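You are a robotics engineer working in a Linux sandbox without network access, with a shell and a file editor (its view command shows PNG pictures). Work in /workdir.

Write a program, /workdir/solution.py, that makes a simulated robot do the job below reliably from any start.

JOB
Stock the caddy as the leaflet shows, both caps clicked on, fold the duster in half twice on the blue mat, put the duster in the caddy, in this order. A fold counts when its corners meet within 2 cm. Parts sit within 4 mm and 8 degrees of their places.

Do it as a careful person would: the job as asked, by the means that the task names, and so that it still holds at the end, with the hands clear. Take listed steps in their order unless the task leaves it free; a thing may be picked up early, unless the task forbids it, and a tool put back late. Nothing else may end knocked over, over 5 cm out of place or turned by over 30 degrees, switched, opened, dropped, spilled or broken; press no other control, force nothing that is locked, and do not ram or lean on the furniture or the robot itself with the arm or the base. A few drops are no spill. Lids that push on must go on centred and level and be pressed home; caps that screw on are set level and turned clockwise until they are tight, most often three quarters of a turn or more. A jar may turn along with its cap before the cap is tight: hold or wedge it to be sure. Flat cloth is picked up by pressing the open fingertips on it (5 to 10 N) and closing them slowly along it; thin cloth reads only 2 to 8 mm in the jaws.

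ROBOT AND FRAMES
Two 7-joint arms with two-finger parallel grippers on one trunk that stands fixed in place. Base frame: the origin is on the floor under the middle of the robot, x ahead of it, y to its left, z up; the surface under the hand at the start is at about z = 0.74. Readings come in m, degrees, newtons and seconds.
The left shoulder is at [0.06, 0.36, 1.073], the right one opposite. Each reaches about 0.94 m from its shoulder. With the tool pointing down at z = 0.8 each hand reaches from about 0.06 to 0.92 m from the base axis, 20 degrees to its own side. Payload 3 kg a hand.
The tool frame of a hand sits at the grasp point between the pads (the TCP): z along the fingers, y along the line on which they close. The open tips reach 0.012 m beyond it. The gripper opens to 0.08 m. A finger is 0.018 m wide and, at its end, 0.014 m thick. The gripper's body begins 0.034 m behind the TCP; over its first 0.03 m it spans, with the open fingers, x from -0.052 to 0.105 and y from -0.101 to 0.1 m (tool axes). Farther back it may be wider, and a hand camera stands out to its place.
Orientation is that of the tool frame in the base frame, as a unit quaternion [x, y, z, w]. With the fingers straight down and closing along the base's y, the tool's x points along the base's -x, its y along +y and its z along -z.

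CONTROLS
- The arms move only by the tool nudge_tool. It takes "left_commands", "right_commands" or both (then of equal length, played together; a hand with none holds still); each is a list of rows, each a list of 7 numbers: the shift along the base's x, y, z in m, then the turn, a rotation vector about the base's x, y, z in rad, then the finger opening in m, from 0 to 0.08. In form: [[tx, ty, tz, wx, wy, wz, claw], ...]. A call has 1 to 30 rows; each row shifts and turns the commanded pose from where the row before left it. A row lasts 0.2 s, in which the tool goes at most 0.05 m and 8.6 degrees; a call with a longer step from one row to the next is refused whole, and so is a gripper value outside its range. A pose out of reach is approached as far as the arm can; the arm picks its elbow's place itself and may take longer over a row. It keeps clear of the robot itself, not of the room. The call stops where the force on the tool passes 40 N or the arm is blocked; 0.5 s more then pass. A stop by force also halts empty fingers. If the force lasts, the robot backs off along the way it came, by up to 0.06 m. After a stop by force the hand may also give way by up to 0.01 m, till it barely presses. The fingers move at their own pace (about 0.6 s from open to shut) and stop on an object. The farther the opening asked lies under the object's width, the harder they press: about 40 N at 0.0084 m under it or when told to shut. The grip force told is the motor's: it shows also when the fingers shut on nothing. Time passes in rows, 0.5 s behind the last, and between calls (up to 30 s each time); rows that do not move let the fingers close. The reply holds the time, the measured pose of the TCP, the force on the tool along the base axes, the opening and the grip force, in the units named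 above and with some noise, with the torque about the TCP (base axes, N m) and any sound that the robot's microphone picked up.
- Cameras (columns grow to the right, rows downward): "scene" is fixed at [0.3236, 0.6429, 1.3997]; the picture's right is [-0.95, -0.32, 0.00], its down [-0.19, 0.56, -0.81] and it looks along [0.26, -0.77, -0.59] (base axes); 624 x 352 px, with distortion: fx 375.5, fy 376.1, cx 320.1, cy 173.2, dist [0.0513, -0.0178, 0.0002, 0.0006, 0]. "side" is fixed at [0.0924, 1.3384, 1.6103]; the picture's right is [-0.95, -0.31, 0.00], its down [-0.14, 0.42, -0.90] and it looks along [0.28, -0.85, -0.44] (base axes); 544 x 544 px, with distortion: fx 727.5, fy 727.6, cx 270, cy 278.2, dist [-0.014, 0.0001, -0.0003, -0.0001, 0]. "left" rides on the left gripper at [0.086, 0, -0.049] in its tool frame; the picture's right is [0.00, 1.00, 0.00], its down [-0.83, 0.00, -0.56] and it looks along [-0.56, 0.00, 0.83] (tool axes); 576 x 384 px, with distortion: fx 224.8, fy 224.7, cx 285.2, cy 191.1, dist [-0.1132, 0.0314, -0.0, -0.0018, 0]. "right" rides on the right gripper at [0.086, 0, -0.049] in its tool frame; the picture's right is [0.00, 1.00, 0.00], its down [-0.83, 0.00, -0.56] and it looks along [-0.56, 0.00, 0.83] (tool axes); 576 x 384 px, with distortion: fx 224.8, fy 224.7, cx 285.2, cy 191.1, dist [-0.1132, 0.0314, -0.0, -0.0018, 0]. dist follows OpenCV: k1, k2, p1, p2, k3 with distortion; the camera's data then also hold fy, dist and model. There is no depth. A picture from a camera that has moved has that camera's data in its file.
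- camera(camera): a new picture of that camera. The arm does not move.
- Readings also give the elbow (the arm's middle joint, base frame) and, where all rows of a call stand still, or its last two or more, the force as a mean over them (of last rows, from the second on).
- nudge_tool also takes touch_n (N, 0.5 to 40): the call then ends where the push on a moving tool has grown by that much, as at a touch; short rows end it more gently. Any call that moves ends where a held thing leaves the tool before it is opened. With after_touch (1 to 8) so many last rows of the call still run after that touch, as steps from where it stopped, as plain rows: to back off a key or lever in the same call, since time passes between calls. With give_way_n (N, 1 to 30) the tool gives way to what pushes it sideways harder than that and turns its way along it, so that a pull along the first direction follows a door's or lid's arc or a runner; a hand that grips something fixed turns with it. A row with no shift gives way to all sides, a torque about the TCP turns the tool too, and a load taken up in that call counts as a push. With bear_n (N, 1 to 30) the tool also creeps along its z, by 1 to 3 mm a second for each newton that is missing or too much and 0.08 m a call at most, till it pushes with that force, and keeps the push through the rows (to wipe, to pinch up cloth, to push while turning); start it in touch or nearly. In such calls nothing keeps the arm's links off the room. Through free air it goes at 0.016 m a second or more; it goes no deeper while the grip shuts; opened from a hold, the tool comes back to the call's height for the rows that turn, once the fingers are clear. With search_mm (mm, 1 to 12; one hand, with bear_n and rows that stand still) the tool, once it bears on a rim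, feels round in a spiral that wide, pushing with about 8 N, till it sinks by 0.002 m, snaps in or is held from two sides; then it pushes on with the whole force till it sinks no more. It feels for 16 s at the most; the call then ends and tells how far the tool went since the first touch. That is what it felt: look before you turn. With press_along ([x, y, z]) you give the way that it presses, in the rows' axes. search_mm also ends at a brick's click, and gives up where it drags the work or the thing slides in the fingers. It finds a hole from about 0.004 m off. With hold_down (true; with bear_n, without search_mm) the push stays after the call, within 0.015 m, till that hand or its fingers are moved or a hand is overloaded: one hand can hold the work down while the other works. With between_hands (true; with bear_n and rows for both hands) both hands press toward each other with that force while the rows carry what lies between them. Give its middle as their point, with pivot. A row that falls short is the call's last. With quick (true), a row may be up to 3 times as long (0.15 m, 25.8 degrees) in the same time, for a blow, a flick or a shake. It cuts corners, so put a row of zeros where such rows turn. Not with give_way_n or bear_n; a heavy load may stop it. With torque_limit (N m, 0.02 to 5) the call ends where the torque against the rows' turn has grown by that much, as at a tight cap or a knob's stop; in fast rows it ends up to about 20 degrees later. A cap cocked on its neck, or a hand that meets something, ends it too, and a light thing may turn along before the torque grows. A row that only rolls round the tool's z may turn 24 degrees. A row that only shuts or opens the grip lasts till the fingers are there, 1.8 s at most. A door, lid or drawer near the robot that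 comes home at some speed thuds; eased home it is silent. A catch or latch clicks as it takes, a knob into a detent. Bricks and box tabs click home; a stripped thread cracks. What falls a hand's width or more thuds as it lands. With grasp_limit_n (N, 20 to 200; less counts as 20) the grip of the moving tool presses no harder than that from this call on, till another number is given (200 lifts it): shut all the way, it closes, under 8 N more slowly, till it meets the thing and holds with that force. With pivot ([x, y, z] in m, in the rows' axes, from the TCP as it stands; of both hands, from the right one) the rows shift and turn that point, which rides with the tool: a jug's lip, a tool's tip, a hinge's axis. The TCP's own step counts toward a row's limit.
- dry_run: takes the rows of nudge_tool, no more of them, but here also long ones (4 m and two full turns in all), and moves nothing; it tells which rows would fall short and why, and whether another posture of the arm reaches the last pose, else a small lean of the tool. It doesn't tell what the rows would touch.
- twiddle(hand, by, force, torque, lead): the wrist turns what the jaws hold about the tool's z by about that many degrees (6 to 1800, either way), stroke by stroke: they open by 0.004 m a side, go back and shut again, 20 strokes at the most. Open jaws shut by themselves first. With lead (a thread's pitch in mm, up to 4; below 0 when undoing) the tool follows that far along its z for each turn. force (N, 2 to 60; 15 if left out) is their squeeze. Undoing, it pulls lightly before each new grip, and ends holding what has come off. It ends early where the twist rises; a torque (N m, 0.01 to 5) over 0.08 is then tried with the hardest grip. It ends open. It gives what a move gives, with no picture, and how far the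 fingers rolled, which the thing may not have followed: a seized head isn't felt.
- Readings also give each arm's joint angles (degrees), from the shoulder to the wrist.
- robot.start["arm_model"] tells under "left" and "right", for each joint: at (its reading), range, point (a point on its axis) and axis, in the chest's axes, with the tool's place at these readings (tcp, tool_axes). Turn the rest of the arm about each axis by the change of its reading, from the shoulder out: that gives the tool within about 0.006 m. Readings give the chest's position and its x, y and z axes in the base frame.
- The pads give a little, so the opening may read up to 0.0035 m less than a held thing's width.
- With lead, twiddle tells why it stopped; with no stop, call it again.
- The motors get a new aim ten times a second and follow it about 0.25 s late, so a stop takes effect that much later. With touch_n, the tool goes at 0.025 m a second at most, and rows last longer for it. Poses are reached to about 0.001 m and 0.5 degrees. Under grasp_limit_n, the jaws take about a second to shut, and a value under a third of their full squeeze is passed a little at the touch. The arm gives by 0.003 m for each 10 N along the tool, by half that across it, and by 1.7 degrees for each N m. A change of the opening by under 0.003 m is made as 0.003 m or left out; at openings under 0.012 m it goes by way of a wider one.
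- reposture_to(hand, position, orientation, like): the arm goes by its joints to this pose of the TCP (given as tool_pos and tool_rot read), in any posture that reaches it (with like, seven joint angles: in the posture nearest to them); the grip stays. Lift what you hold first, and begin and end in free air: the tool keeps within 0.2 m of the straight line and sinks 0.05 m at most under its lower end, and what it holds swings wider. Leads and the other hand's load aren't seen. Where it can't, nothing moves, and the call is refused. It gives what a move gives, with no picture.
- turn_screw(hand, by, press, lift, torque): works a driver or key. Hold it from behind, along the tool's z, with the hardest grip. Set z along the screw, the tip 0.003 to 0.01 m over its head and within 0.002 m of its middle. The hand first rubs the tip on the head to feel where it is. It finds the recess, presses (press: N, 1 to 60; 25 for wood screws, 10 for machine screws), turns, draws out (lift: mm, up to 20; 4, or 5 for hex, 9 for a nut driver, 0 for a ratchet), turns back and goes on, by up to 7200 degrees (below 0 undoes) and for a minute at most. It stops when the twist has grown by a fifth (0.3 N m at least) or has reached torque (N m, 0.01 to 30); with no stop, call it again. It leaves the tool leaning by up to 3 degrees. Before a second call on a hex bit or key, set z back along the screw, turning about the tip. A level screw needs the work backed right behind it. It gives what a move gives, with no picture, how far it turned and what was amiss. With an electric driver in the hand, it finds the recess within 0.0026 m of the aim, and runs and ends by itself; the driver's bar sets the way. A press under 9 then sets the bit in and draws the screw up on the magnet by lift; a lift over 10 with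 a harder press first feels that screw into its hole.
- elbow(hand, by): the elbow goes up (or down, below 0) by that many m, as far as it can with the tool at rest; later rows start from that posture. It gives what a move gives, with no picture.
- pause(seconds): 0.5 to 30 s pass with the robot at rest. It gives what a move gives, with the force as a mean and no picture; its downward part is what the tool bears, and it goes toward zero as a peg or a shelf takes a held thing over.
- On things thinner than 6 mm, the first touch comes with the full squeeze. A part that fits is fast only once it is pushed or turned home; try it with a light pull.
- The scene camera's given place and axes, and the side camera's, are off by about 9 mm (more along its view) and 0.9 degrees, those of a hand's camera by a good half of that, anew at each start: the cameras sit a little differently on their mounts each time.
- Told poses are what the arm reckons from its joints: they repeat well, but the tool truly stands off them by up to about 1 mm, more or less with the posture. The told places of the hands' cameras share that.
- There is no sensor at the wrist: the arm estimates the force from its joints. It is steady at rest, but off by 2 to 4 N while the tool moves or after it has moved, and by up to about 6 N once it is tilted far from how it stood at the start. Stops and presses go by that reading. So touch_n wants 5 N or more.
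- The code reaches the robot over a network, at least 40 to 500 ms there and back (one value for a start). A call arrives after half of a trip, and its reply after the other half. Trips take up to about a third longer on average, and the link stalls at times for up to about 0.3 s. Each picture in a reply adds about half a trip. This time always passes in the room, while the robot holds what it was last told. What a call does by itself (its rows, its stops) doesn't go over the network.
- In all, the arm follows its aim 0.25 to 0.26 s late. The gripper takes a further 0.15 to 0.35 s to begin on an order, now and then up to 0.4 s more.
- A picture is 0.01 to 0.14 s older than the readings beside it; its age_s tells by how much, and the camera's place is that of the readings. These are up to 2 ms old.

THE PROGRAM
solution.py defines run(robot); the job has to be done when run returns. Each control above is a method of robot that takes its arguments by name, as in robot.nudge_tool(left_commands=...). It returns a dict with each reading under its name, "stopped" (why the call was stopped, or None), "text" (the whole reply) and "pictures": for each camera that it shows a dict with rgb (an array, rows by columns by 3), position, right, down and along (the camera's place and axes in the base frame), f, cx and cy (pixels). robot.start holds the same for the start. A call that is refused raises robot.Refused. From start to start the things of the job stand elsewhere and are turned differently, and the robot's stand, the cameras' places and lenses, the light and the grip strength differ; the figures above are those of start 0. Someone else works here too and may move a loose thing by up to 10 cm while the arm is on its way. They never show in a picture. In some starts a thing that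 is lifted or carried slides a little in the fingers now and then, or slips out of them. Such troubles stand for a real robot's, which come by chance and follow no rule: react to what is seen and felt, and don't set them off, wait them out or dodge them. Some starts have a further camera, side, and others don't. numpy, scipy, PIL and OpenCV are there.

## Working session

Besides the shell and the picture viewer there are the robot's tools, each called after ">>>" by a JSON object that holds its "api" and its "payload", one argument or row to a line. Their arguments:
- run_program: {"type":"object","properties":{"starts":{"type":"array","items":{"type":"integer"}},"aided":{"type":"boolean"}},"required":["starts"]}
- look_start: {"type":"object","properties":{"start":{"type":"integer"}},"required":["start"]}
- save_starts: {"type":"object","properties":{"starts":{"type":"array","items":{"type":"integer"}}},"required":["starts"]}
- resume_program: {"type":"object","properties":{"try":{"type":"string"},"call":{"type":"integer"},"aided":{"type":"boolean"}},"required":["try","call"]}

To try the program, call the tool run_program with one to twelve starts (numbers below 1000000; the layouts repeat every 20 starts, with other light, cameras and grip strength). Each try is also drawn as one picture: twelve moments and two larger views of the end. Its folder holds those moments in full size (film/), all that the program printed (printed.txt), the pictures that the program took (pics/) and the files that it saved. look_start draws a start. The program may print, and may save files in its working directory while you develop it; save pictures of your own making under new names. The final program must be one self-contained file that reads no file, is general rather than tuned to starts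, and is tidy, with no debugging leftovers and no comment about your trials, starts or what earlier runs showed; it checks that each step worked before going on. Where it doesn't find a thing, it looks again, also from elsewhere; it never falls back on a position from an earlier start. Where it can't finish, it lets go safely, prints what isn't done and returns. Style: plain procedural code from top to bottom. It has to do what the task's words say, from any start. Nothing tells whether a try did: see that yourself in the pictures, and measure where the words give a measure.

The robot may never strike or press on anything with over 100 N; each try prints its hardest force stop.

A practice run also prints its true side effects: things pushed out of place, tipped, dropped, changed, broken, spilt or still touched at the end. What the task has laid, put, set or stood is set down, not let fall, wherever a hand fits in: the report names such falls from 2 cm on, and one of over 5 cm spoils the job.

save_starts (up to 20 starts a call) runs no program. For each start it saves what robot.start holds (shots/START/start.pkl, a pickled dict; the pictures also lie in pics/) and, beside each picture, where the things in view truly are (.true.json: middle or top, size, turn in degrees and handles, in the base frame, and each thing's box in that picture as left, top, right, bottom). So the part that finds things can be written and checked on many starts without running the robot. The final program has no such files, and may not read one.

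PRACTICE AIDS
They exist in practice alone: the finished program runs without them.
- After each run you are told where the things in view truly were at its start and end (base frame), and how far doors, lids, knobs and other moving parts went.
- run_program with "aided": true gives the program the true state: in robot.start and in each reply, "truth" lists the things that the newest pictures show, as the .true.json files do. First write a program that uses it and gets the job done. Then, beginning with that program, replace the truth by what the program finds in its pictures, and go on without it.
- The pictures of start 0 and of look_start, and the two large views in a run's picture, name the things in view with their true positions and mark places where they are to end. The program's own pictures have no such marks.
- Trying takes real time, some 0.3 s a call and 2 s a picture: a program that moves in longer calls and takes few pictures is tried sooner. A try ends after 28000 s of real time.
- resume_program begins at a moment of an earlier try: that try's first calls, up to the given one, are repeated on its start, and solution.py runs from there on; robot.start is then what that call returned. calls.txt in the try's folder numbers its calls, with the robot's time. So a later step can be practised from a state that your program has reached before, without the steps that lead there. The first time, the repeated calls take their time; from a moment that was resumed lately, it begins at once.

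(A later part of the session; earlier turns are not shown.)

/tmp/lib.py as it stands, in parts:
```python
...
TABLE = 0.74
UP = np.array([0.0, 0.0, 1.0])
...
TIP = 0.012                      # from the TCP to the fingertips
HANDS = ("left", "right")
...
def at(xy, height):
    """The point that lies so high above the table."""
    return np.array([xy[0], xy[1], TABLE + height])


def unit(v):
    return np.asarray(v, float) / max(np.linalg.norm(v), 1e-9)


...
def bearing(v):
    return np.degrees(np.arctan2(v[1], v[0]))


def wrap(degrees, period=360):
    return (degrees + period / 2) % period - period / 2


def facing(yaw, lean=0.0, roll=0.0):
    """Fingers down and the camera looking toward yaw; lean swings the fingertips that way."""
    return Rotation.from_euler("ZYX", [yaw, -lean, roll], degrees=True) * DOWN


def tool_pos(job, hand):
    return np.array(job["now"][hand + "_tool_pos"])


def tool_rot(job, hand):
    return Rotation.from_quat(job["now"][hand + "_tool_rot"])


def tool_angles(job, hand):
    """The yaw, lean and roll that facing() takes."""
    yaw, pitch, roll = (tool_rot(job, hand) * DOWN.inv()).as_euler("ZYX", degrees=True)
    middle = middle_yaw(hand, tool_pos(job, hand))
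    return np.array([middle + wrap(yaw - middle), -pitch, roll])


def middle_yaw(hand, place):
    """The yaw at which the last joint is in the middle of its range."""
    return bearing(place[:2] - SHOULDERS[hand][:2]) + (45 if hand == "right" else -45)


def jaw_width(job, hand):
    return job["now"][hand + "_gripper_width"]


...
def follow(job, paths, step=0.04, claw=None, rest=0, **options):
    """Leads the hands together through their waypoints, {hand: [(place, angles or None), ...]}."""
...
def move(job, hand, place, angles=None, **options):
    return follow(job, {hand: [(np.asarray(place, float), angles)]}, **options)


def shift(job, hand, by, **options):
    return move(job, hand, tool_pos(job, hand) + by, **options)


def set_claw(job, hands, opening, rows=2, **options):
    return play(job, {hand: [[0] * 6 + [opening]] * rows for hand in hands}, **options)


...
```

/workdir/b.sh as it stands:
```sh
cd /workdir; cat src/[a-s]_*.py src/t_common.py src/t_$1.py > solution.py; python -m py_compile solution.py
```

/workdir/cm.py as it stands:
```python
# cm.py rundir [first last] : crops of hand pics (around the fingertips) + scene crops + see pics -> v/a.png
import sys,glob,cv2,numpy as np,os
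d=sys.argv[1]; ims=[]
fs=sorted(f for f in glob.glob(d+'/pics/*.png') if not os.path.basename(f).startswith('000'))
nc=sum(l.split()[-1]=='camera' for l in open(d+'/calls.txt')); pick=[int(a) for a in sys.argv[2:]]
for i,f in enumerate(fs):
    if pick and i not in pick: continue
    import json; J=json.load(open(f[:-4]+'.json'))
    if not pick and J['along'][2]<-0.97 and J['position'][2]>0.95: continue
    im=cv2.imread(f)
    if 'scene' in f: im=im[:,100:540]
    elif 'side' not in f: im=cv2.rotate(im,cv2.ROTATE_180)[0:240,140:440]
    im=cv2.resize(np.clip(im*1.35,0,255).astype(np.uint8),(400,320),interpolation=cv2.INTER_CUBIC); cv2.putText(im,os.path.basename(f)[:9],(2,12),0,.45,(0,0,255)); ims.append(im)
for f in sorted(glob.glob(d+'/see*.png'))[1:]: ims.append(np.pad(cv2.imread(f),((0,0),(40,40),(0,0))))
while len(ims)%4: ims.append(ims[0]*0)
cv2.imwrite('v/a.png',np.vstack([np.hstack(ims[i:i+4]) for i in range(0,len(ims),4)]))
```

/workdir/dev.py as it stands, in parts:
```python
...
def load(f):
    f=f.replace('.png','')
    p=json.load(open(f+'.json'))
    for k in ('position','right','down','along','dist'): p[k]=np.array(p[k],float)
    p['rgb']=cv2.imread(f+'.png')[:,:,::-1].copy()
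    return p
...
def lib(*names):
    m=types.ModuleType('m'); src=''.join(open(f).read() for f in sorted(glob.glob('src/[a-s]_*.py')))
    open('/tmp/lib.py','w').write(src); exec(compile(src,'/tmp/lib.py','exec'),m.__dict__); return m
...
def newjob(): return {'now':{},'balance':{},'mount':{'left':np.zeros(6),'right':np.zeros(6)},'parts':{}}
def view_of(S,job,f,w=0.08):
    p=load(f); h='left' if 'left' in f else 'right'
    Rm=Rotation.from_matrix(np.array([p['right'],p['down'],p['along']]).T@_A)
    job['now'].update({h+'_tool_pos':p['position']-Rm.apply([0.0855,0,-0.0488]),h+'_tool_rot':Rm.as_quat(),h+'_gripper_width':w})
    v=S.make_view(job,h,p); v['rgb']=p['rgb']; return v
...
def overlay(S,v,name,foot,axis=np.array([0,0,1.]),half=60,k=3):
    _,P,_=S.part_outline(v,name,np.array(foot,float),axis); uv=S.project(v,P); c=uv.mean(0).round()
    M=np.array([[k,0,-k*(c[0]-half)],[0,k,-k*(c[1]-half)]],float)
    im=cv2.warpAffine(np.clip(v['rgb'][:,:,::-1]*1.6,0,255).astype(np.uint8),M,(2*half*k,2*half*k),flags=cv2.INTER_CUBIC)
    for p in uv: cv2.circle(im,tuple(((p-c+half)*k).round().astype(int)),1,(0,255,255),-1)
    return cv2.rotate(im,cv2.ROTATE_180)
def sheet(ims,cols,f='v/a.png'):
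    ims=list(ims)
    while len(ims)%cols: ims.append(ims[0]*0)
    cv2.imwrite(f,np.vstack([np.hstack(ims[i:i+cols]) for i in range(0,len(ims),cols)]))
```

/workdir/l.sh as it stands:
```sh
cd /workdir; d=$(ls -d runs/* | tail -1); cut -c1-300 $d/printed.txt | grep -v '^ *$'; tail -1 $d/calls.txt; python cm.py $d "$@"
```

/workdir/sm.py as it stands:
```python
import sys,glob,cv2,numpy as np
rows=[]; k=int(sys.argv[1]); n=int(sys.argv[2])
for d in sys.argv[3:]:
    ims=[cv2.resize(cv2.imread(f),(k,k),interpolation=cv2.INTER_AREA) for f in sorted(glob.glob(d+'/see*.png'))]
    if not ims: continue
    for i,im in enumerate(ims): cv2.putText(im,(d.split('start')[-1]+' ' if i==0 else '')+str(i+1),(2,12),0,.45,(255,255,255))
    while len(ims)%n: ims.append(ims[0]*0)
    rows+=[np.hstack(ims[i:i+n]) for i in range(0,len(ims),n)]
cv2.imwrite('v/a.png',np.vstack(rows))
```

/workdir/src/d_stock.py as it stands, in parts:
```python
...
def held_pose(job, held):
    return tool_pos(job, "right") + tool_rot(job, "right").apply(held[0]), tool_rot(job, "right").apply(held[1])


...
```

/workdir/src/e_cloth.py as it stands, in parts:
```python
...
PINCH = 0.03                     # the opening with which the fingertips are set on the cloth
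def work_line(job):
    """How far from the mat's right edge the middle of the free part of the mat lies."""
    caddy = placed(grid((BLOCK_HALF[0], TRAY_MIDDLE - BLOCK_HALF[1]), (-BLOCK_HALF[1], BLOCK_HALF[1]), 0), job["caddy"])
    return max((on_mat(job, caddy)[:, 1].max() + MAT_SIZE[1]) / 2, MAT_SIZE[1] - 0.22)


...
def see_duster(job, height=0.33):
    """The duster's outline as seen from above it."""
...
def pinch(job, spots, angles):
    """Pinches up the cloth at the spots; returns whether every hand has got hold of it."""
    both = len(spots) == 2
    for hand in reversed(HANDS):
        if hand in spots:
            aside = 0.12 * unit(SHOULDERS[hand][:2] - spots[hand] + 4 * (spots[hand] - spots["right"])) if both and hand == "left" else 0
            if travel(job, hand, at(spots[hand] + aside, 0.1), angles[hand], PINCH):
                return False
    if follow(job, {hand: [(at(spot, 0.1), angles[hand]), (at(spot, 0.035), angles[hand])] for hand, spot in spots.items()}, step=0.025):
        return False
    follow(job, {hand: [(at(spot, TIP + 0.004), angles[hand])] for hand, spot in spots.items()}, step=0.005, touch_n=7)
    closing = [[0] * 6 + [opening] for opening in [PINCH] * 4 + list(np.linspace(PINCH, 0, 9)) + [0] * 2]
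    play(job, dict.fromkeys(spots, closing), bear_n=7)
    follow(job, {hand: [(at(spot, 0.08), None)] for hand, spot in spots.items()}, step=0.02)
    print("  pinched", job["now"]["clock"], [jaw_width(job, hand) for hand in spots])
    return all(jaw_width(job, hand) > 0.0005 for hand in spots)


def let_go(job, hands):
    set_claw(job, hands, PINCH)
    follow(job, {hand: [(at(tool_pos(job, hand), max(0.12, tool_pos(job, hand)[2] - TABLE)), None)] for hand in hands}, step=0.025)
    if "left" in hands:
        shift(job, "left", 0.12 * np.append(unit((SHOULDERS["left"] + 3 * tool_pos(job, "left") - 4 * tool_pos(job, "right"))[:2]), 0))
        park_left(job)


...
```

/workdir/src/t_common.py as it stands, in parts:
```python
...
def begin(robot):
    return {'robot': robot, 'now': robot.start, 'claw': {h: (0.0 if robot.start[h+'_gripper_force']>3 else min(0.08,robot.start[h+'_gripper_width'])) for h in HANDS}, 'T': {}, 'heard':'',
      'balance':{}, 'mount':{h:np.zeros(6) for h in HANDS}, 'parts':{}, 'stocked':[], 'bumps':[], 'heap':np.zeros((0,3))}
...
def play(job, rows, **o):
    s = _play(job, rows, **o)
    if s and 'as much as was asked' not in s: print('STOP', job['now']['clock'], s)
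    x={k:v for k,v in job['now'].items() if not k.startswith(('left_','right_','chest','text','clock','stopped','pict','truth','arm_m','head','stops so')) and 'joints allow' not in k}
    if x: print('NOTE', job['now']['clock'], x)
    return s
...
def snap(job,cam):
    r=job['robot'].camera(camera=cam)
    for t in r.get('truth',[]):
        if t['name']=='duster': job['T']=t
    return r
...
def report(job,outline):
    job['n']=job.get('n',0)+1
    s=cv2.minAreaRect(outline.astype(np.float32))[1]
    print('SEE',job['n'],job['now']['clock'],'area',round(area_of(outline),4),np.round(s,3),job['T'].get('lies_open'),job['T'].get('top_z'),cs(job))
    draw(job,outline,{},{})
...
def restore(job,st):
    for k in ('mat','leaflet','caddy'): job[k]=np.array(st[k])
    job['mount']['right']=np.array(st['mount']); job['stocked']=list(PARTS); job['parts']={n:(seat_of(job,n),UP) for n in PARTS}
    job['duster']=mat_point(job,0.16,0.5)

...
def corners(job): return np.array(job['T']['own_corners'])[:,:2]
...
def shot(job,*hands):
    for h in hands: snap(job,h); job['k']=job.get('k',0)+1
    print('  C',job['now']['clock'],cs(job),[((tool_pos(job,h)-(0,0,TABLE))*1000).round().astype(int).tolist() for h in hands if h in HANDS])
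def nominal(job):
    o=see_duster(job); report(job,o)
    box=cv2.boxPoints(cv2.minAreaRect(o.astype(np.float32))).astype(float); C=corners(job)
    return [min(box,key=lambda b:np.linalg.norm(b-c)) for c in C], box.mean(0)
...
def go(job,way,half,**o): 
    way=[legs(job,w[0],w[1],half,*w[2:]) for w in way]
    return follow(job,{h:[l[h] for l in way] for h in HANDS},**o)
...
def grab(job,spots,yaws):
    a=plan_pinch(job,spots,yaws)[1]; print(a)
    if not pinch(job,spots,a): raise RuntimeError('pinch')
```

View /workdir/v/a.png

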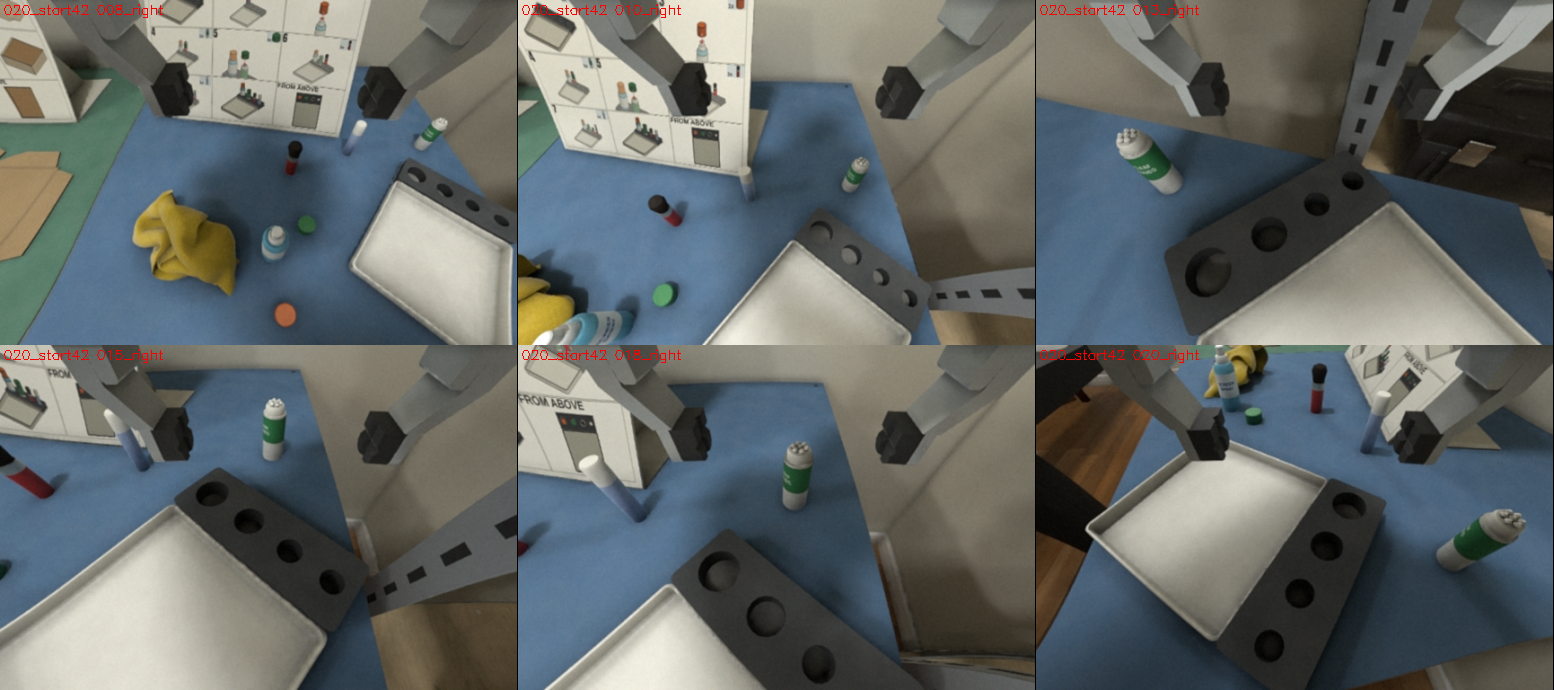

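```bash
cd /workdir; grep -h -A4 'hover .* cap' runs/0{12,20}*/printed.txt | grep -E 'hover|held|touch' | sed 's/  */ /g' | cut -c1-70 | paste - - - | cut -c1-200 | head -40; cat > t6.py <<'EOF'
from dev import *
S=lib(); job=newjob(); import re
t=open('runs/020_start27/printed.txt').read(); v=np.array(re.search(r'calib \[(.*?)\]',t,re.S).group(1).split(),float); job['mount']['right']=v[3:]
ims=[]
for f in sorted(glob.glob('runs/020_start27/pics/*_right.png'))[-4:]:
    w=view_of(S,job,f,0.0244); R=S.tool_rot(job,'right'); p=S.tool_pos(job,'right')
    it=S.facing(78,20).inv(); held=(it.apply([0,0,-0.0172]),it.apply([0,0,1.]))
    T=[x for x in json.load(open(f[:-4]+'.true.json'))['things'] if x['name']=='spray cap'] if glob.glob(f[:-4]+'.true.json') else ''
    print(f[-14:],S.tool_angles(job,'right').round(1),p,T)
    ims.append(overlay(S,w,'spray cap',*S.held_pose(job,held),half=60,k=3))
sheet(ims,4)
EOF
python t6.py
```

```text
hover spray cap [-77. 10.] [ 0.7464 -0.2968 0.74 ] 0.99	 held 1.0 1.0 [-0.5 -0. -1.9] [ 1.9 0. -0.3]	 held 0.9 0.9 [-0.1 0. 0.2] [ 0.6 -0. -0.1]
hover tube cap [72. 0.] [ 0.552 -0.2594 0.74 ] 0.88	 held 0.9 0.9 [-0.3 0. 0.2] [ 1.3 -0. 0. ]	 held 1.0 1.0 [-0.1 -0. -0.1] [0.3 0. 0. ]
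hover spray cap [-13. 0.] [ 0.6729 -0.2569 0.74 ] 0.95	 held 0.95 0.95 [-0.1 -0. -1.5] [0.1 0. 0. ]	 held 1.0 1.0 [ 0.1 0. -0.3] [-0.4 -0. -0. ]
hover tube cap [29. 10.] [ 0.5824 -0.2327 0.74 ] 0.82	 held 0.95 0.95 [-0.4 -0. -0.9] [ 2. -0. -0.3]	 held 0.9 0.9 [ 0.2 -0. -0.3] [-0.7 0. 0.1]
hover spray cap [70. 0.] [ 0.5641 -0.1252 0.74 ] 0.74	 held 0.95 0.95 [-0.3 0. -0.6] [1.7 0. 0. ]	 held 1.0 1.0 [ 0.1 0. -0.1] [-0.3 -0. -0. ]
hover tube cap [47. 0.] [ 0.6817 -0.1658 0.74 ] 0.79	 held 0.1 0.1 [ 0. -0. 1.5] [ 0.1 0. -0. ]	hover tube cap [47. 0.] [ 0.615 -0.1895 0.74 ] 0.81
hover tube cap [70. 0.] [ 0.6152 -0.1899 0.74 ] 0.63	 held 1.0 1.0 [-0.3 0. -0.3] [ 1.5 -0. 0. ]	 held 1.0 1.0 [-0. -0. -0.3] [0. 0. 0.]
hover spray cap [ 39. -30.] [ 0.2206 -0.231 0.74 ] 0.92	 held 1.0 1.0 [0.4 0. 0.6] [-1.2 0. -0.7]	 held 1.0 1.0 [ 0. 0. -0.3] [-0. 0. -0.]
hover tube cap [ 6. -15.] [ 0.2441 -0.1336 0.74 ] 0.87	 held 0.95 0.95 [ 0.2 -0. -0.6] [ 0. -0. 0.]	 held 0.67 0.67 [-0.1 -0. 0.4] [ 0.4 -0. 0.1]
hover spray cap [35. 0.] [ 0.7218 -0.2095 0.74 ] 0.87	 held 0.86 0.86 [-0.3 0. -1.2] [1.5 0. 0. ]	 held 0.85 0.85 [-0.2 0. 0. ] [ 0.6 -0. 0. ]
hover tube cap [14. 20.] [ 0.6486 -0.2929 0.74 ] 0.9	 held 0.35 0.55 [-14.7 -0. 6.5] [-9.2 0. 4.3]	 held 0.5 0.5 [ 0.2 -0. -0. ] [-0.4 0. 0.2]
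hover spray cap [-20. 0.] [ 0.7278 -0.2453 0.74 ] 0.91	 held 1.0 1.0 [-0. -0. 0.2] [ 0.6 -0. 0. ]	 held 1.0 1.0 [-0.1 -0. 0. ] [ 0.5 -0. 0. ]
hover tube cap [-50. 0.] [ 0.6428 -0.2561 0.74 ] 0.87	 held 1.0 1.0 [-0.3 -0. -0.5] [1.5 0. 0. ]	 held 0.9 0.9 [0.1 0. 0.4] [-0.1 -0. -0. ]
hover spray cap [78. 20.] [ 0.6022 -0.2623 0.74 ] 0.94	 held 0.6 0.6 [ 1.9 -0. -1. ] [-7.1 -0. 3.2]	 touch 0.0105 [-0.6 0.3 10.5]
hover spray cap [36. 0.] [ 0.7776 -0.1837 0.74 ] 0.81	 held 1.0 1.0 [-0.2 0.1 -0.5] [1.1 0. 0. ]	 touch 0.0012 [1.4 0.7 1.2]
hover tube cap [87. 0.] [ 0.5952 -0.1693 0.74 ] 0.57	 held 0.95 0.95 [-0.3 -0. -0.1] [ 1.7 -0. 0. ]	 touch 0.0014 [0.5 0.2 1.4]
hover spray cap [28. 0.] [ 0.3571 -0.2053 0.74 ] 0.82	 held 1.0 1.0 [ 0.2 0.1 -0.6] [0.2 0. 0. ]	hover tube cap [119. 0.] [ 0.4494 -0.1453 0.74 ] 0.79
 held 1.0 1.0 [-0.3 0. 0. ] [ 2.4 -0. 0.1]	 touch 0.0081 [-0. -0.1 8.1]	hover spray cap [35. 0.] [ 0.7217 -0.2095 0.74 ] 0.85
 held 1.0 1.0 [-0.2 0.1 -0.5] [ 1.4 -0. 0. ]	 touch 0.0011 [0.2 0.1 1.1]	hover tube cap [14. 20.] [ 0.6481 -0.2927 0.74 ] 0.84
 held 0.85 0.85 [ 1.2 0. -0.7] [-4.7 -0. 1.9]	 touch 0.0013 [0.2 0.6 1.3]	hover spray cap [ 52. -15.] [ 0.6514 -0.2885 0.74 ] 0.83
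 held 1.0 1.0 [-0.3 0. -0.1] [ 0.9 -0. 0.3]	 touch 0.0013 [1.5 0.7 1.3]	hover tube cap [65. 0.] [ 0.4749 -0.2682 0.74 ] 0.86
 held 0.95 0.95 [-0.2 0.1 -0.5] [ 0.6 -0. 0. ]	 touch 0.0017 [1.2 0.5 1.7]	
/049_right.png [69.5 19.8 -0. ] [ 0.667  -0.4206  0.8716] 
/060_right.png [69.7 27.9 -0.2] [ 0.6667 -0.4206  0.8723] 
/071_right.png [69.3 28.8 -0.1] [ 0.6661 -0.4211  0.8716] 
/081_right.png [69.2 29.   0. ] [ 0.6663 -0.4213  0.872 ] 
```

View /workdir/v/a.png

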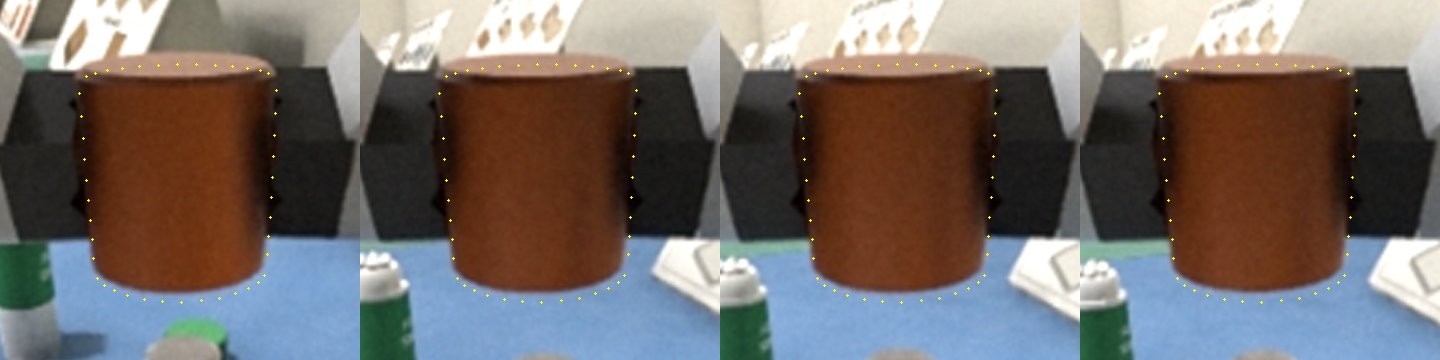

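```bash
cd /workdir
grep -h STATE runs/020_start{65,30,31,58}/printed.txt | awk '{sub(/^STATE /,""); print}' > /tmp/st; python - <<'EOF'
L=open('/tmp/st').read().split('\n')
open('/workdir/src/t_common.py','a').write(''.join(f'ST{n}={l}\n' for n,l in zip((65,30,31,58),L)))
EOF
tail -qn1 runs/020_start{65,30}/calls.txt
cat > src/t_fold.py <<'EOF'

def run(robot):
    job = begin(robot); restore(job,ST65)
    job['duster']=np.array([0.563,-0.069])
    N,m=nominal(job)
    V=[('edge25',0.025,0.016,0,0.03,8),('across',0.022,0.022,-45,0.03,8),('diag',0.025,0.025,45,0.03,8),('edge20n',0.019,0.014,0,0.022,8),('edge14',0.014,0.014,0,0.03,8)]
    for name,a,b,ang,op,f in V:
        for i in range(4):
            u,v=unit(N[(i+1)%4]-N[i]),unit(N[i-1]-N[i])
            if abs(u[0])<abs(v[0]): u,v=v,u
            spot=N[i]+a*u+b*v; d=np.cos(np.radians(ang))*u+np.sin(np.radians(ang))*v
            mid=middle_yaw('right',at(spot,0)); yaw=mid+wrap(bearing(d)+90-mid,180)
            follow(job,{'right':[(at(spot,0.06),(yaw,0)),(at(spot,0.03),(yaw,0))]},claw=op)
            before=np.array(job['T']['own_corners'][i])
            move(job,'right',at(spot,TIP),step=0.005,touch_n=6)
            z0=tool_pos(job,'right')[2]
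            play(job,{'right':[[0]*6+[o] for o in [op]*3+list(np.linspace(op,0,9))]},bear_n=f)
            z1=tool_pos(job,'right')[2]
            move(job,'right',at(spot+0.012*u,0.06),step=0.02,rest=3); w=jaw_width(job,'right'); snap(job,'right')
            rel=np.array(job['T']['own_corners'][i])-tool_pos(job,'right')
            move(job,'right',at(spot+0.012*u*(ang!=-45),0.018),step=0.02); set_claw(job,['right'],0.035); shift(job,'right',0.04*UP); snap(job,'right')
            aft=np.array(job['T']['own_corners'][i])
            mm=lambda p,z:(np.array([p[:2]@u,p[:2]@v,p[2]-z])*1000).round().astype(int).tolist()
            print(name,i,job['now']['clock'],'z',round(z0-TABLE,4),round(z1-TABLE,4),'w',w,'rel',mm(rel,0),'before',mm(before-at(N[i],0),0),'after',mm(aft-at(N[i],0),0))
        N,m=nominal(job)
    print(' '*2500)
EOF
sh b.sh fold
```

```text
220 570.8 s reposture_to
175 388.1 s camera
```

>>> {"api": "resume_program", "payload": {
  "try": "020_start65",
  "call": 221,
  "aided": true
}}

```text
refused: call: 1 to 220 in that try
```

```bash
cd /workdir; sh l.sh 1 >/tmp/o; cat /tmp/o; python sm.py 280 6 $(ls -d runs/* | tail -1)
```

```text
calib [ 0.685  -0.4659  0.731  -2.5823  1.8713  1.4882  0.5059 -0.0078 -0.2412] 0.9819277108433735
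screen spray [ 0.8188 -0.481   0.74  ] 0.65
spray cap [ 0.6514 -0.2883  0.74  ] 0.54
swab tube [ 0.6947 -0.1969  0.74  ] 0.76
tube cap [ 0.4749 -0.2683  0.74  ] 0.62
dusting brush [ 0.6629 -0.3343  0.74  ] 0.83
key cleaner [ 0.7493 -0.2803  0.74  ] 0.82
hover screen spray [66.  0.] [ 0.8186 -0.4813  0.74  ] 0.82
  grip [ 0.8197 -0.4805  0.8047] 0.0305
  held 0.89 0.89 [ 0.1  0.1 -0.4] [-0.1 -0.   0. ]
  over 64.0 [ 0.6853 -0.4658  0.7156]
  touch 0.0001  [0.2 0.2 0.1]
  seated screen spray [0.  0.5 0. ] 0.86
hover spray cap [ 52. -15.] [ 0.6514 -0.2885  0.74  ] 0.83
  grip [ 0.652  -0.289   0.7564] 0.0244
  held 1.0 1.0 [-0.3  0.  -0.1] [ 0.9 -0.   0.3]
  over 49.0 [ 0.6849 -0.4657  0.6938]
  touch 0.0013  [1.5 0.7 1.3]
NOTE 77.2 {'heard': 'snap'}
  pressed -0.0004 snap
  seated spray cap [1.1 0.4 0. ] 1.0
hover swab tube [67.  0.] [ 0.6948 -0.1973  0.74  ] 0.87
  grip [ 0.6951 -0.1971  0.7939] 0.0247
  held 1.0 1.0 [ 0.2 -0.3 -0.2] [-0.3 -0.   0. ]
  over 67.0 [ 0.685  -0.466   0.6767]
  touch 0.0017  [1.4 0.7 1.7]
  seated swab tube [0.3 0.7 0. ] 0.95
hover tube cap [65.  0.] [ 0.4749 -0.2682  0.74  ] 0.86
  grip [ 0.4755 -0.2683  0.7536] 0.026
  held 0.95 0.95 [-0.2  0.1 -0.5] [ 0.6 -0.   0. ]
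  over 74.0 [ 0.6852 -0.4659  0.8453]
  touch 0.0017  [1.2 0.5 1.7]
NOTE 127.2 {'heard': 'snap'}
  pressed 0.0 snap
  seated tube cap [1.1 0.8 0. ] 0.89
hover dusting brush [ 62. -30.] [ 0.6626 -0.3254  0.74  ] 0.13
  search dusting brush [ 0.6637 -0.3352  0.74  ] 0.96
  search dusting brush [ 0.6628 -0.3345  0.74  ] 0.62
hover dusting brush [ 62. -30.] [ 0.6629 -0.325   0.74  ] 0.14
  search dusting brush [ 0.6633 -0.3348  0.74  ] 0.96
  search dusting brush [ 0.663  -0.3345  0.74  ] 0.61
hover dusting brush [ 62. -30.] [ 0.6707 -0.327   0.74  ] 0.13
  search dusting brush [ 0.6636 -0.3349  0.74  ] 0.96
  search dusting brush [ 0.663  -0.3343  0.74  ] 0.61
hover dusting brush [ 62. -15.] [ 0.6628 -0.3347  0.74  ] 0.59
  grip [ 0.6638 -0.3343  0.7836] 0.0194
  held 1.0 1.0 [ 0.4  0.3 -0.3] [-0.6  0.  -0.2]
  over -57.0 [ 0.6858 -0.4659 -0.1593]
  touch 0.0004  [0.5 0.  0.4]
  seated dusting brush [ 1.2 -1.   0. ] 0.94
hover key cleaner [-8.  0.] [ 0.749  -0.2811  0.74  ] 0.95
  grip [ 0.7503 -0.2816  0.7976] 0.017
  held 0.98 0.98 [-0.2  0.3 -0.2] [0.1 0.  0. ]
caddy sought [ 0.69459996 -0.47709281 -7.192401  ] 0.22093023255813954
  over 74.0 [ 0.685  -0.4656  0.6555]
  touch 0.0003  [0.4 0.4 0.3]
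  seated key cleaner [-0.3  1.   0. ] 0.94
STATE {'mat': [0.4012, -0.566, 0.2], 'leaflet': [0.77987, -0.16947, 0.8], 'caddy': [0.6852, -0.46599, 0.6997], 'mount': [-2.5823, 1.8713, 1.4882, 0.5059, -0.0078, -0.2412]}
STOCKED 224.2
SEE 1 235.7 area 0.0131 [0.19  0.098] 0.18 0.809 (500 -48 2) (496 -127 1) (484 -119 1) (578 54 1)
 pairs [(0.062, 5, 0), (0.055, 5, 1), (0.054, 1, 5), (0.039, 3, 5)]
 grip {'right': ([0.575, 0.031], [83.0, 0.0])}
  pinched 259.0 [0.0]
SEE 2 267.1 area 0.0134 [0.191 0.099] 0.19 0.803 (500 -47 2) (494 -124 1) (483 -123 1) (570 55 3)
 pairs [(0.206, 5, 0), (0.197, 0, 5), (0.132, 5, 7), (0.092, 3, 5)]
 grip {'left': ([0.568, 0.032], [-116.0, 0.0]), 'right': ([0.502, -0.107], [64.0, 0.0])}
  pinched 295.7 [0.0, 0.0024]
SEE 3 309.5 area 0.0145 [0.198 0.1  ] 0.2 0.797 (500 -46 3) (491 -129 1) (479 -128 1) (556 60 3)
 pairs [(0.307, 4, 0), (0.232, 4, 5), (0.223, 0, 4), (0.091, 3, 0)]
 grip {'left': ([0.561, 0.038], [-113.0, 0.0]), 'right': ([0.498, -0.113], [67.0, 0.0])}
  pinched 333.6 [0.0, 0.0024]
SEE 4 347.4 area 0.0152 [0.196 0.104] 0.21 0.801 (500 -45 3) (488 -131 1) (476 -130 3) (539 58 3)
 pairs [(0.464, 5, 0), (0.278, 5, 6), (0.234, 0, 5), (0.084, 4, 0)]
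 grip {'left': ([0.549, 0.037], [-109.0, 0.0]), 'right': ([0.496, -0.116], [71.0, 0.0])}
  pinched 369.8 [0.002, 0.0025]
  stretched 0.211 [0.002, 0.0025] [np.float64(0.7), np.float64(2.7)]
  C 380.2 (712 50 83) (776 -187 65) (750 -191 298) (750 47 295) [[749, 39, 309], [750, -174, 310]]
SEE 5 399.1 area 0.0557 [0.254 0.263] 0.74 0.777 (636 40 1) (687 -195 1) (429 -181 1) (476 60 5)
 pairs [(0.584, 0, 1), (0.412, 1, 2), (0.262, 4, 0), (0.217, 1, 0)]
 grip {'left': ([0.449, -0.17], [-2.0, 15.0]), 'right': ([0.669, -0.177], [178.0, 0.0])}
NOTE 409.2 {'left hand out of reach, approached as far as the arm can': 'row 14 (row 14: the arm would meet the other arm; short by 0.014 m and 2.0 degrees)'}
  pinched 422.5 [0.0022, 0.0]
NOTE 428.9 {'left hand out of reach, approached as far as the arm can': 'row 5 (row 5: the arm would meet the other arm; short by 0.022 m and 0.0 degrees)'}
NOTE 434.3 {'right hand out of reach, approached as far as the arm can': 'row 11 (row 11: the arm would meet the other arm; short by 0.012 m and 2.0 degrees)'}
SEE 6 434.3 area 0.0581 [0.271 0.252] 0.79 0.769 (637 51 1) (673 -207 1) (426 -201 4) (451 47 13)
 pairs [(0.786, 0, 1), (0.62, 2, 3), (0.457, 3, 0), (0.196, 1, 0)]
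 grip {'left': ([0.443, -0.192], [1.0, 15.0]), 'right': ([0.658, -0.189], [181.0, 0.0])}
  pinched 458.4 [0.0023, 0.0024]
NOTE 460.7 {'left hand out of reach, approached as far as the arm can': 'row 7 (row 7: the arm would meet the other arm; short by 0.005 m and 0.0 degrees)'}
  stretched 0.168 [0.0022, 0.0025] [np.float64(1.2), np.float64(-0.4)]
  C 491.3 (698 -158 54) (743 -159 286) (748 18 308) (785 46 70) [[749, 17, 310], [749, -152, 310]]
SEE 7 519.2 area 0.0558 [0.277 0.25 ] 0.75 0.766 (696 -202 2) (434 -159 1) (440 17 14) (690 35 10)
 pairs [(0.31, 4, 5), (0.26, 1, 2), (0.257, 2, 3), (0.207, 2, 4)]
 grip {'left': ([0.678, 0.02], [-177.0, 0.0]), 'right': ([0.451, 0.009], [3.0, 15.0])}
STOP 544.0 stopped in row 11 (right hand): the held thing left the tool; the commanded pose is now the measured one
  pinched 546.3 [0.0017, 0.0025]
  stretched 0.236 [0.001, 0.0025] [np.float64(-2.1), np.float64(2.7)]
  C 555.7 (734 74 70) (749 -188 60) (749 -195 297) (736 63 298) [[749, 52, 310], [749, -187, 310]]
FAILED the duster does not lie flat
220 570.8 s reposture_to
```

View /workdir/v/a.png

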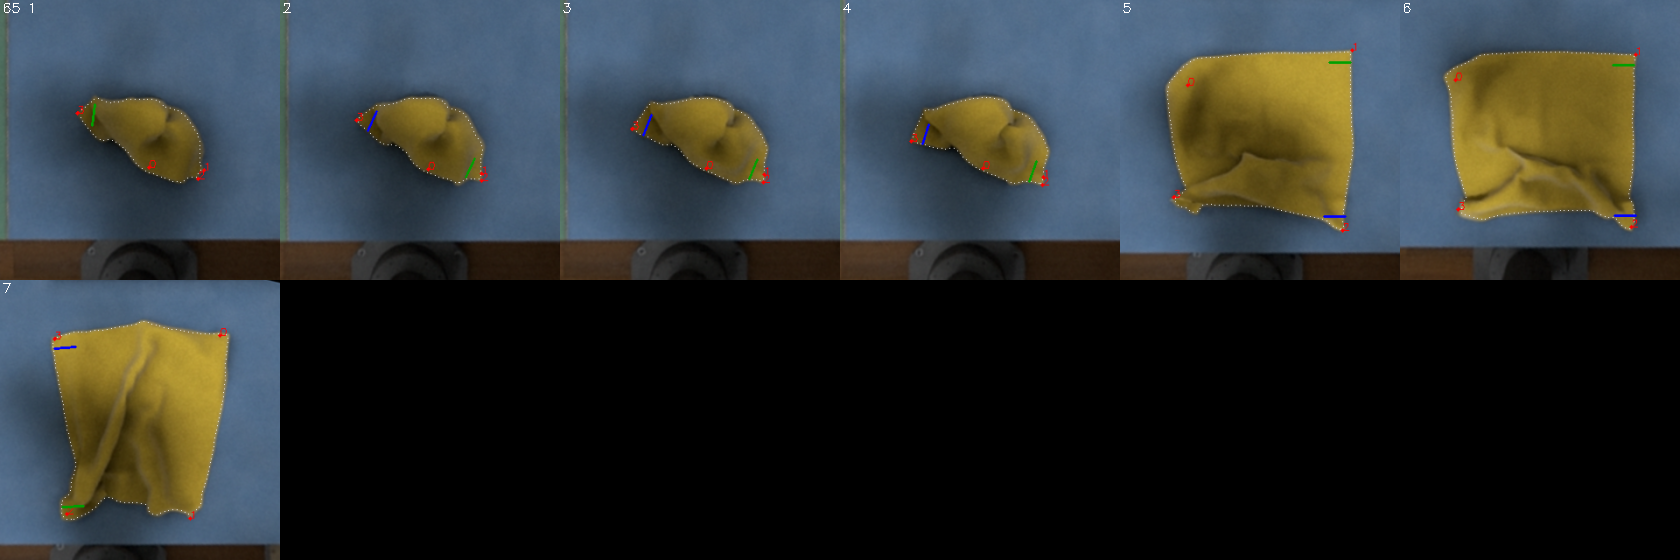

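>>> {"api": "resume_program", "payload": {
  "try": "020_start65",
  "call": 220,
  "aided": true
}}

```text
start 65: the program ran to its end; ended at 982 s after 193 calls; force stops 1, the hardest at 40 N; side effects: none; picture: runs/021_start65/film.png
truly, at the start (base frame, m): screen spray middle [0.819, -0.482, 0.788], turned -98.0 degrees; swab tube middle [0.695, -0.198, 0.775], turned 139.0 degrees; dusting brush middle [0.663, -0.335, 0.777], turned 90.0 degrees; key cleaner middle [0.749, -0.282, 0.78], turned -85.0 degrees; spray cap middle [0.652, -0.29, 0.753], turned -135.0 degrees; tube cap middle [0.475, -0.269, 0.748], turned -12.0 degrees; duster middle [0.547, -0.052, 0.767], its own corners [[0.5, -0.048, 0.742], [0.496, -0.127, 0.741], [0.484, -0.119, 0.741], [0.578, 0.054, 0.741]], 18% lying open; blue mat top [0.747, -0.207, 0.74], turned -90.0 degrees; caddy top [0.561, -0.468, 0.744], turned -89.0 degrees; caddy leaflet middle [0.876, -0.169, 0.873], turned -90.0 degrees; keyboard middle [0.29, -0.758, 1.044], turned -180.0 degrees; postal box lid flap middle [0.602, 0.25, 0.741], turned to 0.0 degrees (shut 90.0, open 0.0); caddy middle [0.593, -0.468, 0.752], turned -89.0 degrees
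truly, at the end (base frame, m): screen spray middle [0.685, -0.4, 0.792], turned -101.0 degrees; swab tube middle [0.686, -0.452, 0.779], turned 140.0 degrees; dusting brush middle [0.686, -0.499, 0.781], turned -29.0 degrees; key cleaner middle [0.686, -0.538, 0.784], turned -2.0 degrees; spray cap middle [0.685, -0.4, 0.831], turned -139.0 degrees; tube cap middle [0.686, -0.452, 0.815], turned -2.0 degrees; duster middle [0.577, -0.072, 0.742], its own corners [[0.703, 0.073, 0.746], [0.709, -0.19, 0.76], [0.45, -0.216, 0.747], [0.445, 0.044, 0.741]], 98% lying open; blue mat top [0.747, -0.207, 0.74], turned -90.0 degrees; caddy top [0.561, -0.468, 0.744], turned -89.0 degrees; postal box right lid wing middle [0.49, 0.344, 0.741], turned to 0.0 degrees (shut 90.0, open 0.0); postal box right back ear middle [0.48, 0.45, 0.741], turned to 0.0 degrees (shut 90.0, open 0.0); postal box lid middle [0.602, 0.347, 0.741], turned to 0.0 degrees (shut 90.0, open 0.0); postal box back wall middle [0.602, 0.449, 0.741], turned to -0.0 degrees (shut 90.0, open 0.0); postal box right side middle [0.48, 0.557, 0.741], turned to 0.0 degrees (shut 90.0, open 0.0); postal box lid flap middle [0.602, 0.25, 0.741], turned to 0.0 degrees (shut 90.0, open 0.0); postal box middle [0.602, 0.557, 0.741], turned -180.0 degrees
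truly, parts that move: postal box lid flap turns from 90 (shut) to 0 (open) degrees: 0 at the start, 0 to 0 on the way, 0 at the end; postal box right lid wing turns from 90 (shut) to 0 (open) degrees: 0 at the start, 0 to 0 on the way, 0 at the end; postal box right back ear turns from 90 (shut) to 0 (open) degrees: 0 at the start, 0 to 0 on the way, 0 at the end; postal box lid turns from 90 (shut) to 0 (open) degrees: 0 at the start, 0 to 0 on the way, 0 at the end; postal box back wall turns from 90 (shut) to 0 (open) degrees: -0 at the start, -0 to -0 on the way, -0 at the end; postal box right side turns from 90 (shut) to 0 (open) degrees: 0 at the start, 0 to 0 on the way, 0 at the end; postal box left lid wing turns from 90 (shut) to 0 (open) degrees: 0 at the start, 0 to 0 on the way, 0 at the end; postal box left back ear turns from 90 (shut) to 0 (open) degrees: 0 at the start, 0 to 0 on the way, 0 at the end
```

```bash
cd /workdir; sh l.sh 1 | cut -c1-140; python sm.py 280 6 $(ls -d runs/* | tail -1)
```

```text
SEE 1 575.4 area 0.0725 [0.272 0.276] 0.97 0.756 (708 68 1) (707 -204 1) (449 -212 5) (442 57 5)
edge25 0 592.4 z 0.0152 0.0148 w 0.0018 rel [2, -13, -26] before [-2, 1, 1] after [14, -2, 10]
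edge25 1 611.1 z 0.015 0.0146 w 0.0024 rel [-6, -9, -27] before [-1, 11, 1] after [16, 4, 3]
edge25 2 628.6 z 0.0146 0.0142 w 0.0024 rel [-1, -18, -12] before [14, -1, 2] after [30, -7, 4]
edge25 3 644.9 z 0.0148 0.0143 w 0.0025 rel [0, 4, -3] before [14, 12, 6] after [21, 13, 9]
SEE 2 650.7 area 0.072 [0.271 0.277] 0.95 0.755 (705 69 1) (709 -207 4) (455 -212 3) (456 52 9)
across 0 669.5 z 0.0151 0.0147 w 0.0022 rel [-17, -23, -4] before [4, 1, 1] after [1, 1, 17]
across 1 687.3 z 0.015 0.0148 w 0.0 rel [-39, -10, -51] before [-2, 16, 3] after [-5, 11, 4]
STOP 699.4 stopped in row 1 (right hand): the force on the tool passed its limit at 40 N (the readings are from after the stop); the command
across 2 703.9 z 0.0144 0.0146 w 0.0023 rel [-19, -21, -13] before [13, -5, 2] after [5, -2, 6]
across 3 722.4 z 0.0148 0.0149 w 0.0 rel [-17, -7, -45] before [13, 22, 10] after [15, 16, 11]
SEE 3 728.7 area 0.0713 [0.272 0.276] 0.96 0.751 (706 75 7) (720 -199 3) (447 -214 1) (453 49 11)
diag 0 750.6 z 0.0154 0.0151 w 0.0 rel [-39, -22, -51] before [0, 0, 7] after [-2, 3, 4]
diag 1 768.0 z 0.0147 0.0144 w 0.0023 rel [-17, -5, -28] before [-5, 7, 4] after [5, 3, 1]
diag 2 786.2 z 0.0145 0.0144 w 0.0 rel [-28, -31, -55] before [8, -4, 1] after [8, -7, 2]
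diag 3 807.8 z 0.0148 0.0144 w 0.0024 rel [-5, 6, -3] before [15, 23, 11] after [16, 14, 7]
SEE 4 814.6 area 0.0736 [0.275 0.278] 0.99 0.751 (707 62 5) (713 -200 4) (448 -211 2) (451 49 7)
edge20n 0 835.3 z 0.0149 0.0145 w 0.0 rel [-30, -11, -52] before [6, 6, 5] after [0, 4, 3]
edge20n 1 851.5 z 0.0148 0.0145 w 0.0017 rel [-15, 17, -32] before [5, 10, 4] after [3, 21, 1]
edge20n 2 869.1 z 0.0145 0.0145 w 0.0 rel [-24, -14, -56] before [11, 2, 2] after [6, -1, 2]
edge20n 3 895.1 z 0.0147 0.0142 w 0.0025 rel [0, 8, -3] before [13, 14, 7] after [13, 14, 6]
SEE 5 900.9 area 0.0735 [0.276 0.276] 0.97 0.755 (707 69 4) (717 -191 1) (444 -210 2) (451 49 6)
edge14 0 922.9 z 0.0148 0.0147 w 0.0 rel [-26, -12, -50] before [7, 1, 4] after [-2, 3, 5]
edge14 1 943.1 z 0.0147 0.0144 w 0.0002 rel [0, -5, -6] before [2, 15, 1] after [10, 12, 20]
edge14 2 959.8 z 0.0142 0.0171 w 0.0018 rel [1, -19, -13] before [13, -5, 2] after [13, -5, 7]
edge14 3 975.7 z 0.0148 0.0147 w 0.002 rel [-9, 14, -15] before [14, 22, 9] after [7, 21, 1]
SEE 6 981.3 area 0.0739 [0.276 0.277] 0.98 0.76 (703 73 6) (709 -190 20) (450 -216 7) (445 44 1)
413 981.6 s camera
```

View /workdir/v/a.png

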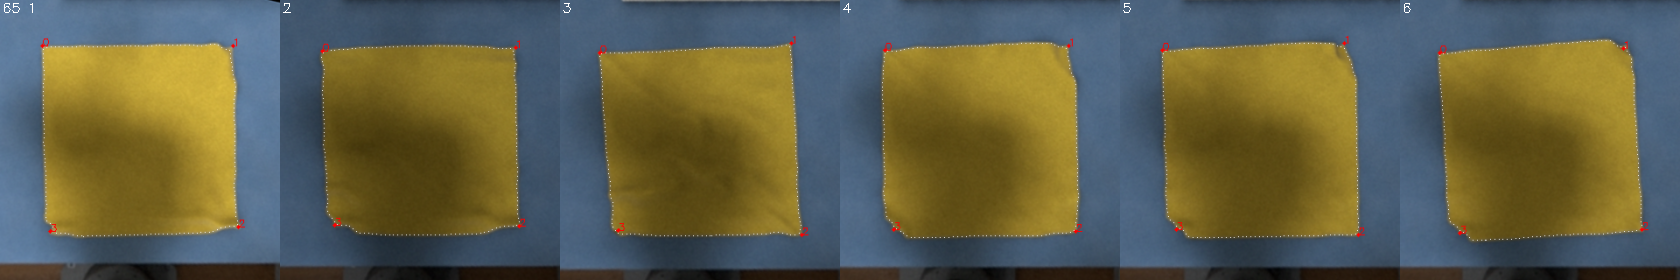

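```bash
cd /workdir
python - <<'EOF'
s=open('src/e_cloth.py').read()
a=s.index('    follow(job, {hand: [(at(spot, TIP + 0.004)'); b=s.index('def let_go')
s=s[:a]+'''    for deeper in (0, 0.006, 0.012):
        empty = [hand for hand in spots if not holds_cloth(job, hand)]
        if not empty:
            break
        if deeper:
            follow(job, {hand: [(at(spots[hand], 0.035), None)] for hand in empty}, step=0.02)
        places = {hand: spots[hand] + deeper * unit(job["duster"] - spots[hand]) for hand in empty}
        if deeper:
            follow(job, {hand: [(at(places[hand], 0.035), None)] for hand in empty}, claw=PINCH, rest=2)
        follow(job, {hand: [(at(places[hand], TIP + 0.002), angles[hand])] for hand in empty}, step=0.005, touch_n=7)
        play(job, dict.fromkeys(empty, [[0] * 6 + [PINCH]] * 4), bear_n=8)
        play(job, dict.fromkeys(empty, [[0] * 7] * 4), bear_n=8, grasp_limit_n=20)
        follow(job, {hand: [(at(places[hand], 0.03), None)] for hand in empty}, step=0.01, rest=2)
        print("  pinched", job["now"]["clock"], [(jaw_width(job, hand), job["now"][hand + "_gripper_force"]) for hand in spots])
    return all(holds_cloth(job, hand) for hand in spots)


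def holds_cloth(job, hand):
    return job["claw"][hand] == 0 and jaw_width(job, hand) > 0.0008


'''+s[b:]
s=s.replace('MAT_SIZE[1] - 0.22)','MAT_SIZE[1] - 0.18)')
open('src/e_cloth.py','w').write(s)
EOF
cat >> src/t_common.py <<'EOF'
def wipe_open(job,outs,wide=0.05,force=4):
    follow(job,{h:[(at(tool_pos(job,h),0.013),None)] for h in outs},step=0.005,touch_n=5)
    play(job,{h:[[0]*7]*3+[[*out*wide/16,0,0,0,0,o] for o in np.linspace(wide/8,wide,8)]+[[0]*6+[wide]] for h,out in outs.items()}, bear_n=force); shot(job,*outs)
    follow(job, {hand: [(at(tool_pos(job, hand), 0.06), None)] for hand in outs}, step=0.02)
    let_go(job,list(outs))
EOF
cat > src/t_fold.py <<'EOF'

def run(robot):
    job = begin(robot); restore(job,ST65)
    job['duster']=np.array([0.563,-0.069])
    X,Y=np.eye(2)
    try:
        N,m=nominal(job)
        u,v=unit(N[3]-N[0]),unit(N[1]-N[0])
        spots={'left':N[0]+0.025*u+0.016*v,'right':N[1]+0.025*u-0.016*v}
        grab(job,spots,{'left':-90,'right':90})
        half=np.linalg.norm(spots['left']-spots['right'])/2-0.001; far=0.34
        go(job,[(0.22,0.15),(0.2,0.29),(far,0.29)],half,step=0.03,rest=4); shot(job,'right')
        go(job,[(far-0.01,0.26),(far-0.13,0.21),(far-0.23,0.115),(far-0.2,0.115)],half,step=0.025); shot(job,'right')
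        C=corners(job); c=(C[2]+C[3])/2; v=unit(C[3]-C[2]); u=np.array([v[1],-v[0]])
        goals={'left':c+half*v-0.038*u,'right':c-half*v-0.038*u}
        follow(job,{h:[(at(goals[h]-0.01*u,0.045),None),(at(goals[h],0.028),None)] for h in HANDS},step=0.02); shot(job,'right')
        wipe_open(job,dict.fromkeys(HANDS,u))
        o=see_duster(job); report(job,o)
        C=corners(job); lo,hi=o.min(0),o.max(0); x=(lo[0]+hi[0])/2
        spot=np.array([x,o[np.abs(o[:,0]-x)<0.01,1].min()+0.025])
        grab(job,{'right':spot},{'right':0})
        follow(job,{'right':[(at(spot+0.05*Y,0.1),None)]},step=0.025); shot(job,'right')
        follow(job,{'right':[(at(spot+0.2*Y,0.3),None)]},step=0.025,rest=4); shot(job,'scene')
        y=hi[1]+0.05
        follow(job,{'right':[(at((x,y-d),h),None) for d,h in ((0,0.3),(0.01,0.27),(0.13,0.21),(0.23,0.115),(0.2,0.115))]},step=0.025); shot(job,'scene')
        C=corners(job); g=np.array([x,(C[0,1]+C[3,1])/2-0.038])
        follow(job,{'right':[(at(g-0.01*Y,0.05),None),(at(g,0.034),None)]},step=0.02); shot(job,'right')
        wipe_open(job,{'right':Y})
        report(job,see_duster(job))
    except RuntimeError as e: print('FAILED',e)
    print(' '*2500)
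EOF
sh b.sh fold
```

```text
(no output)
```

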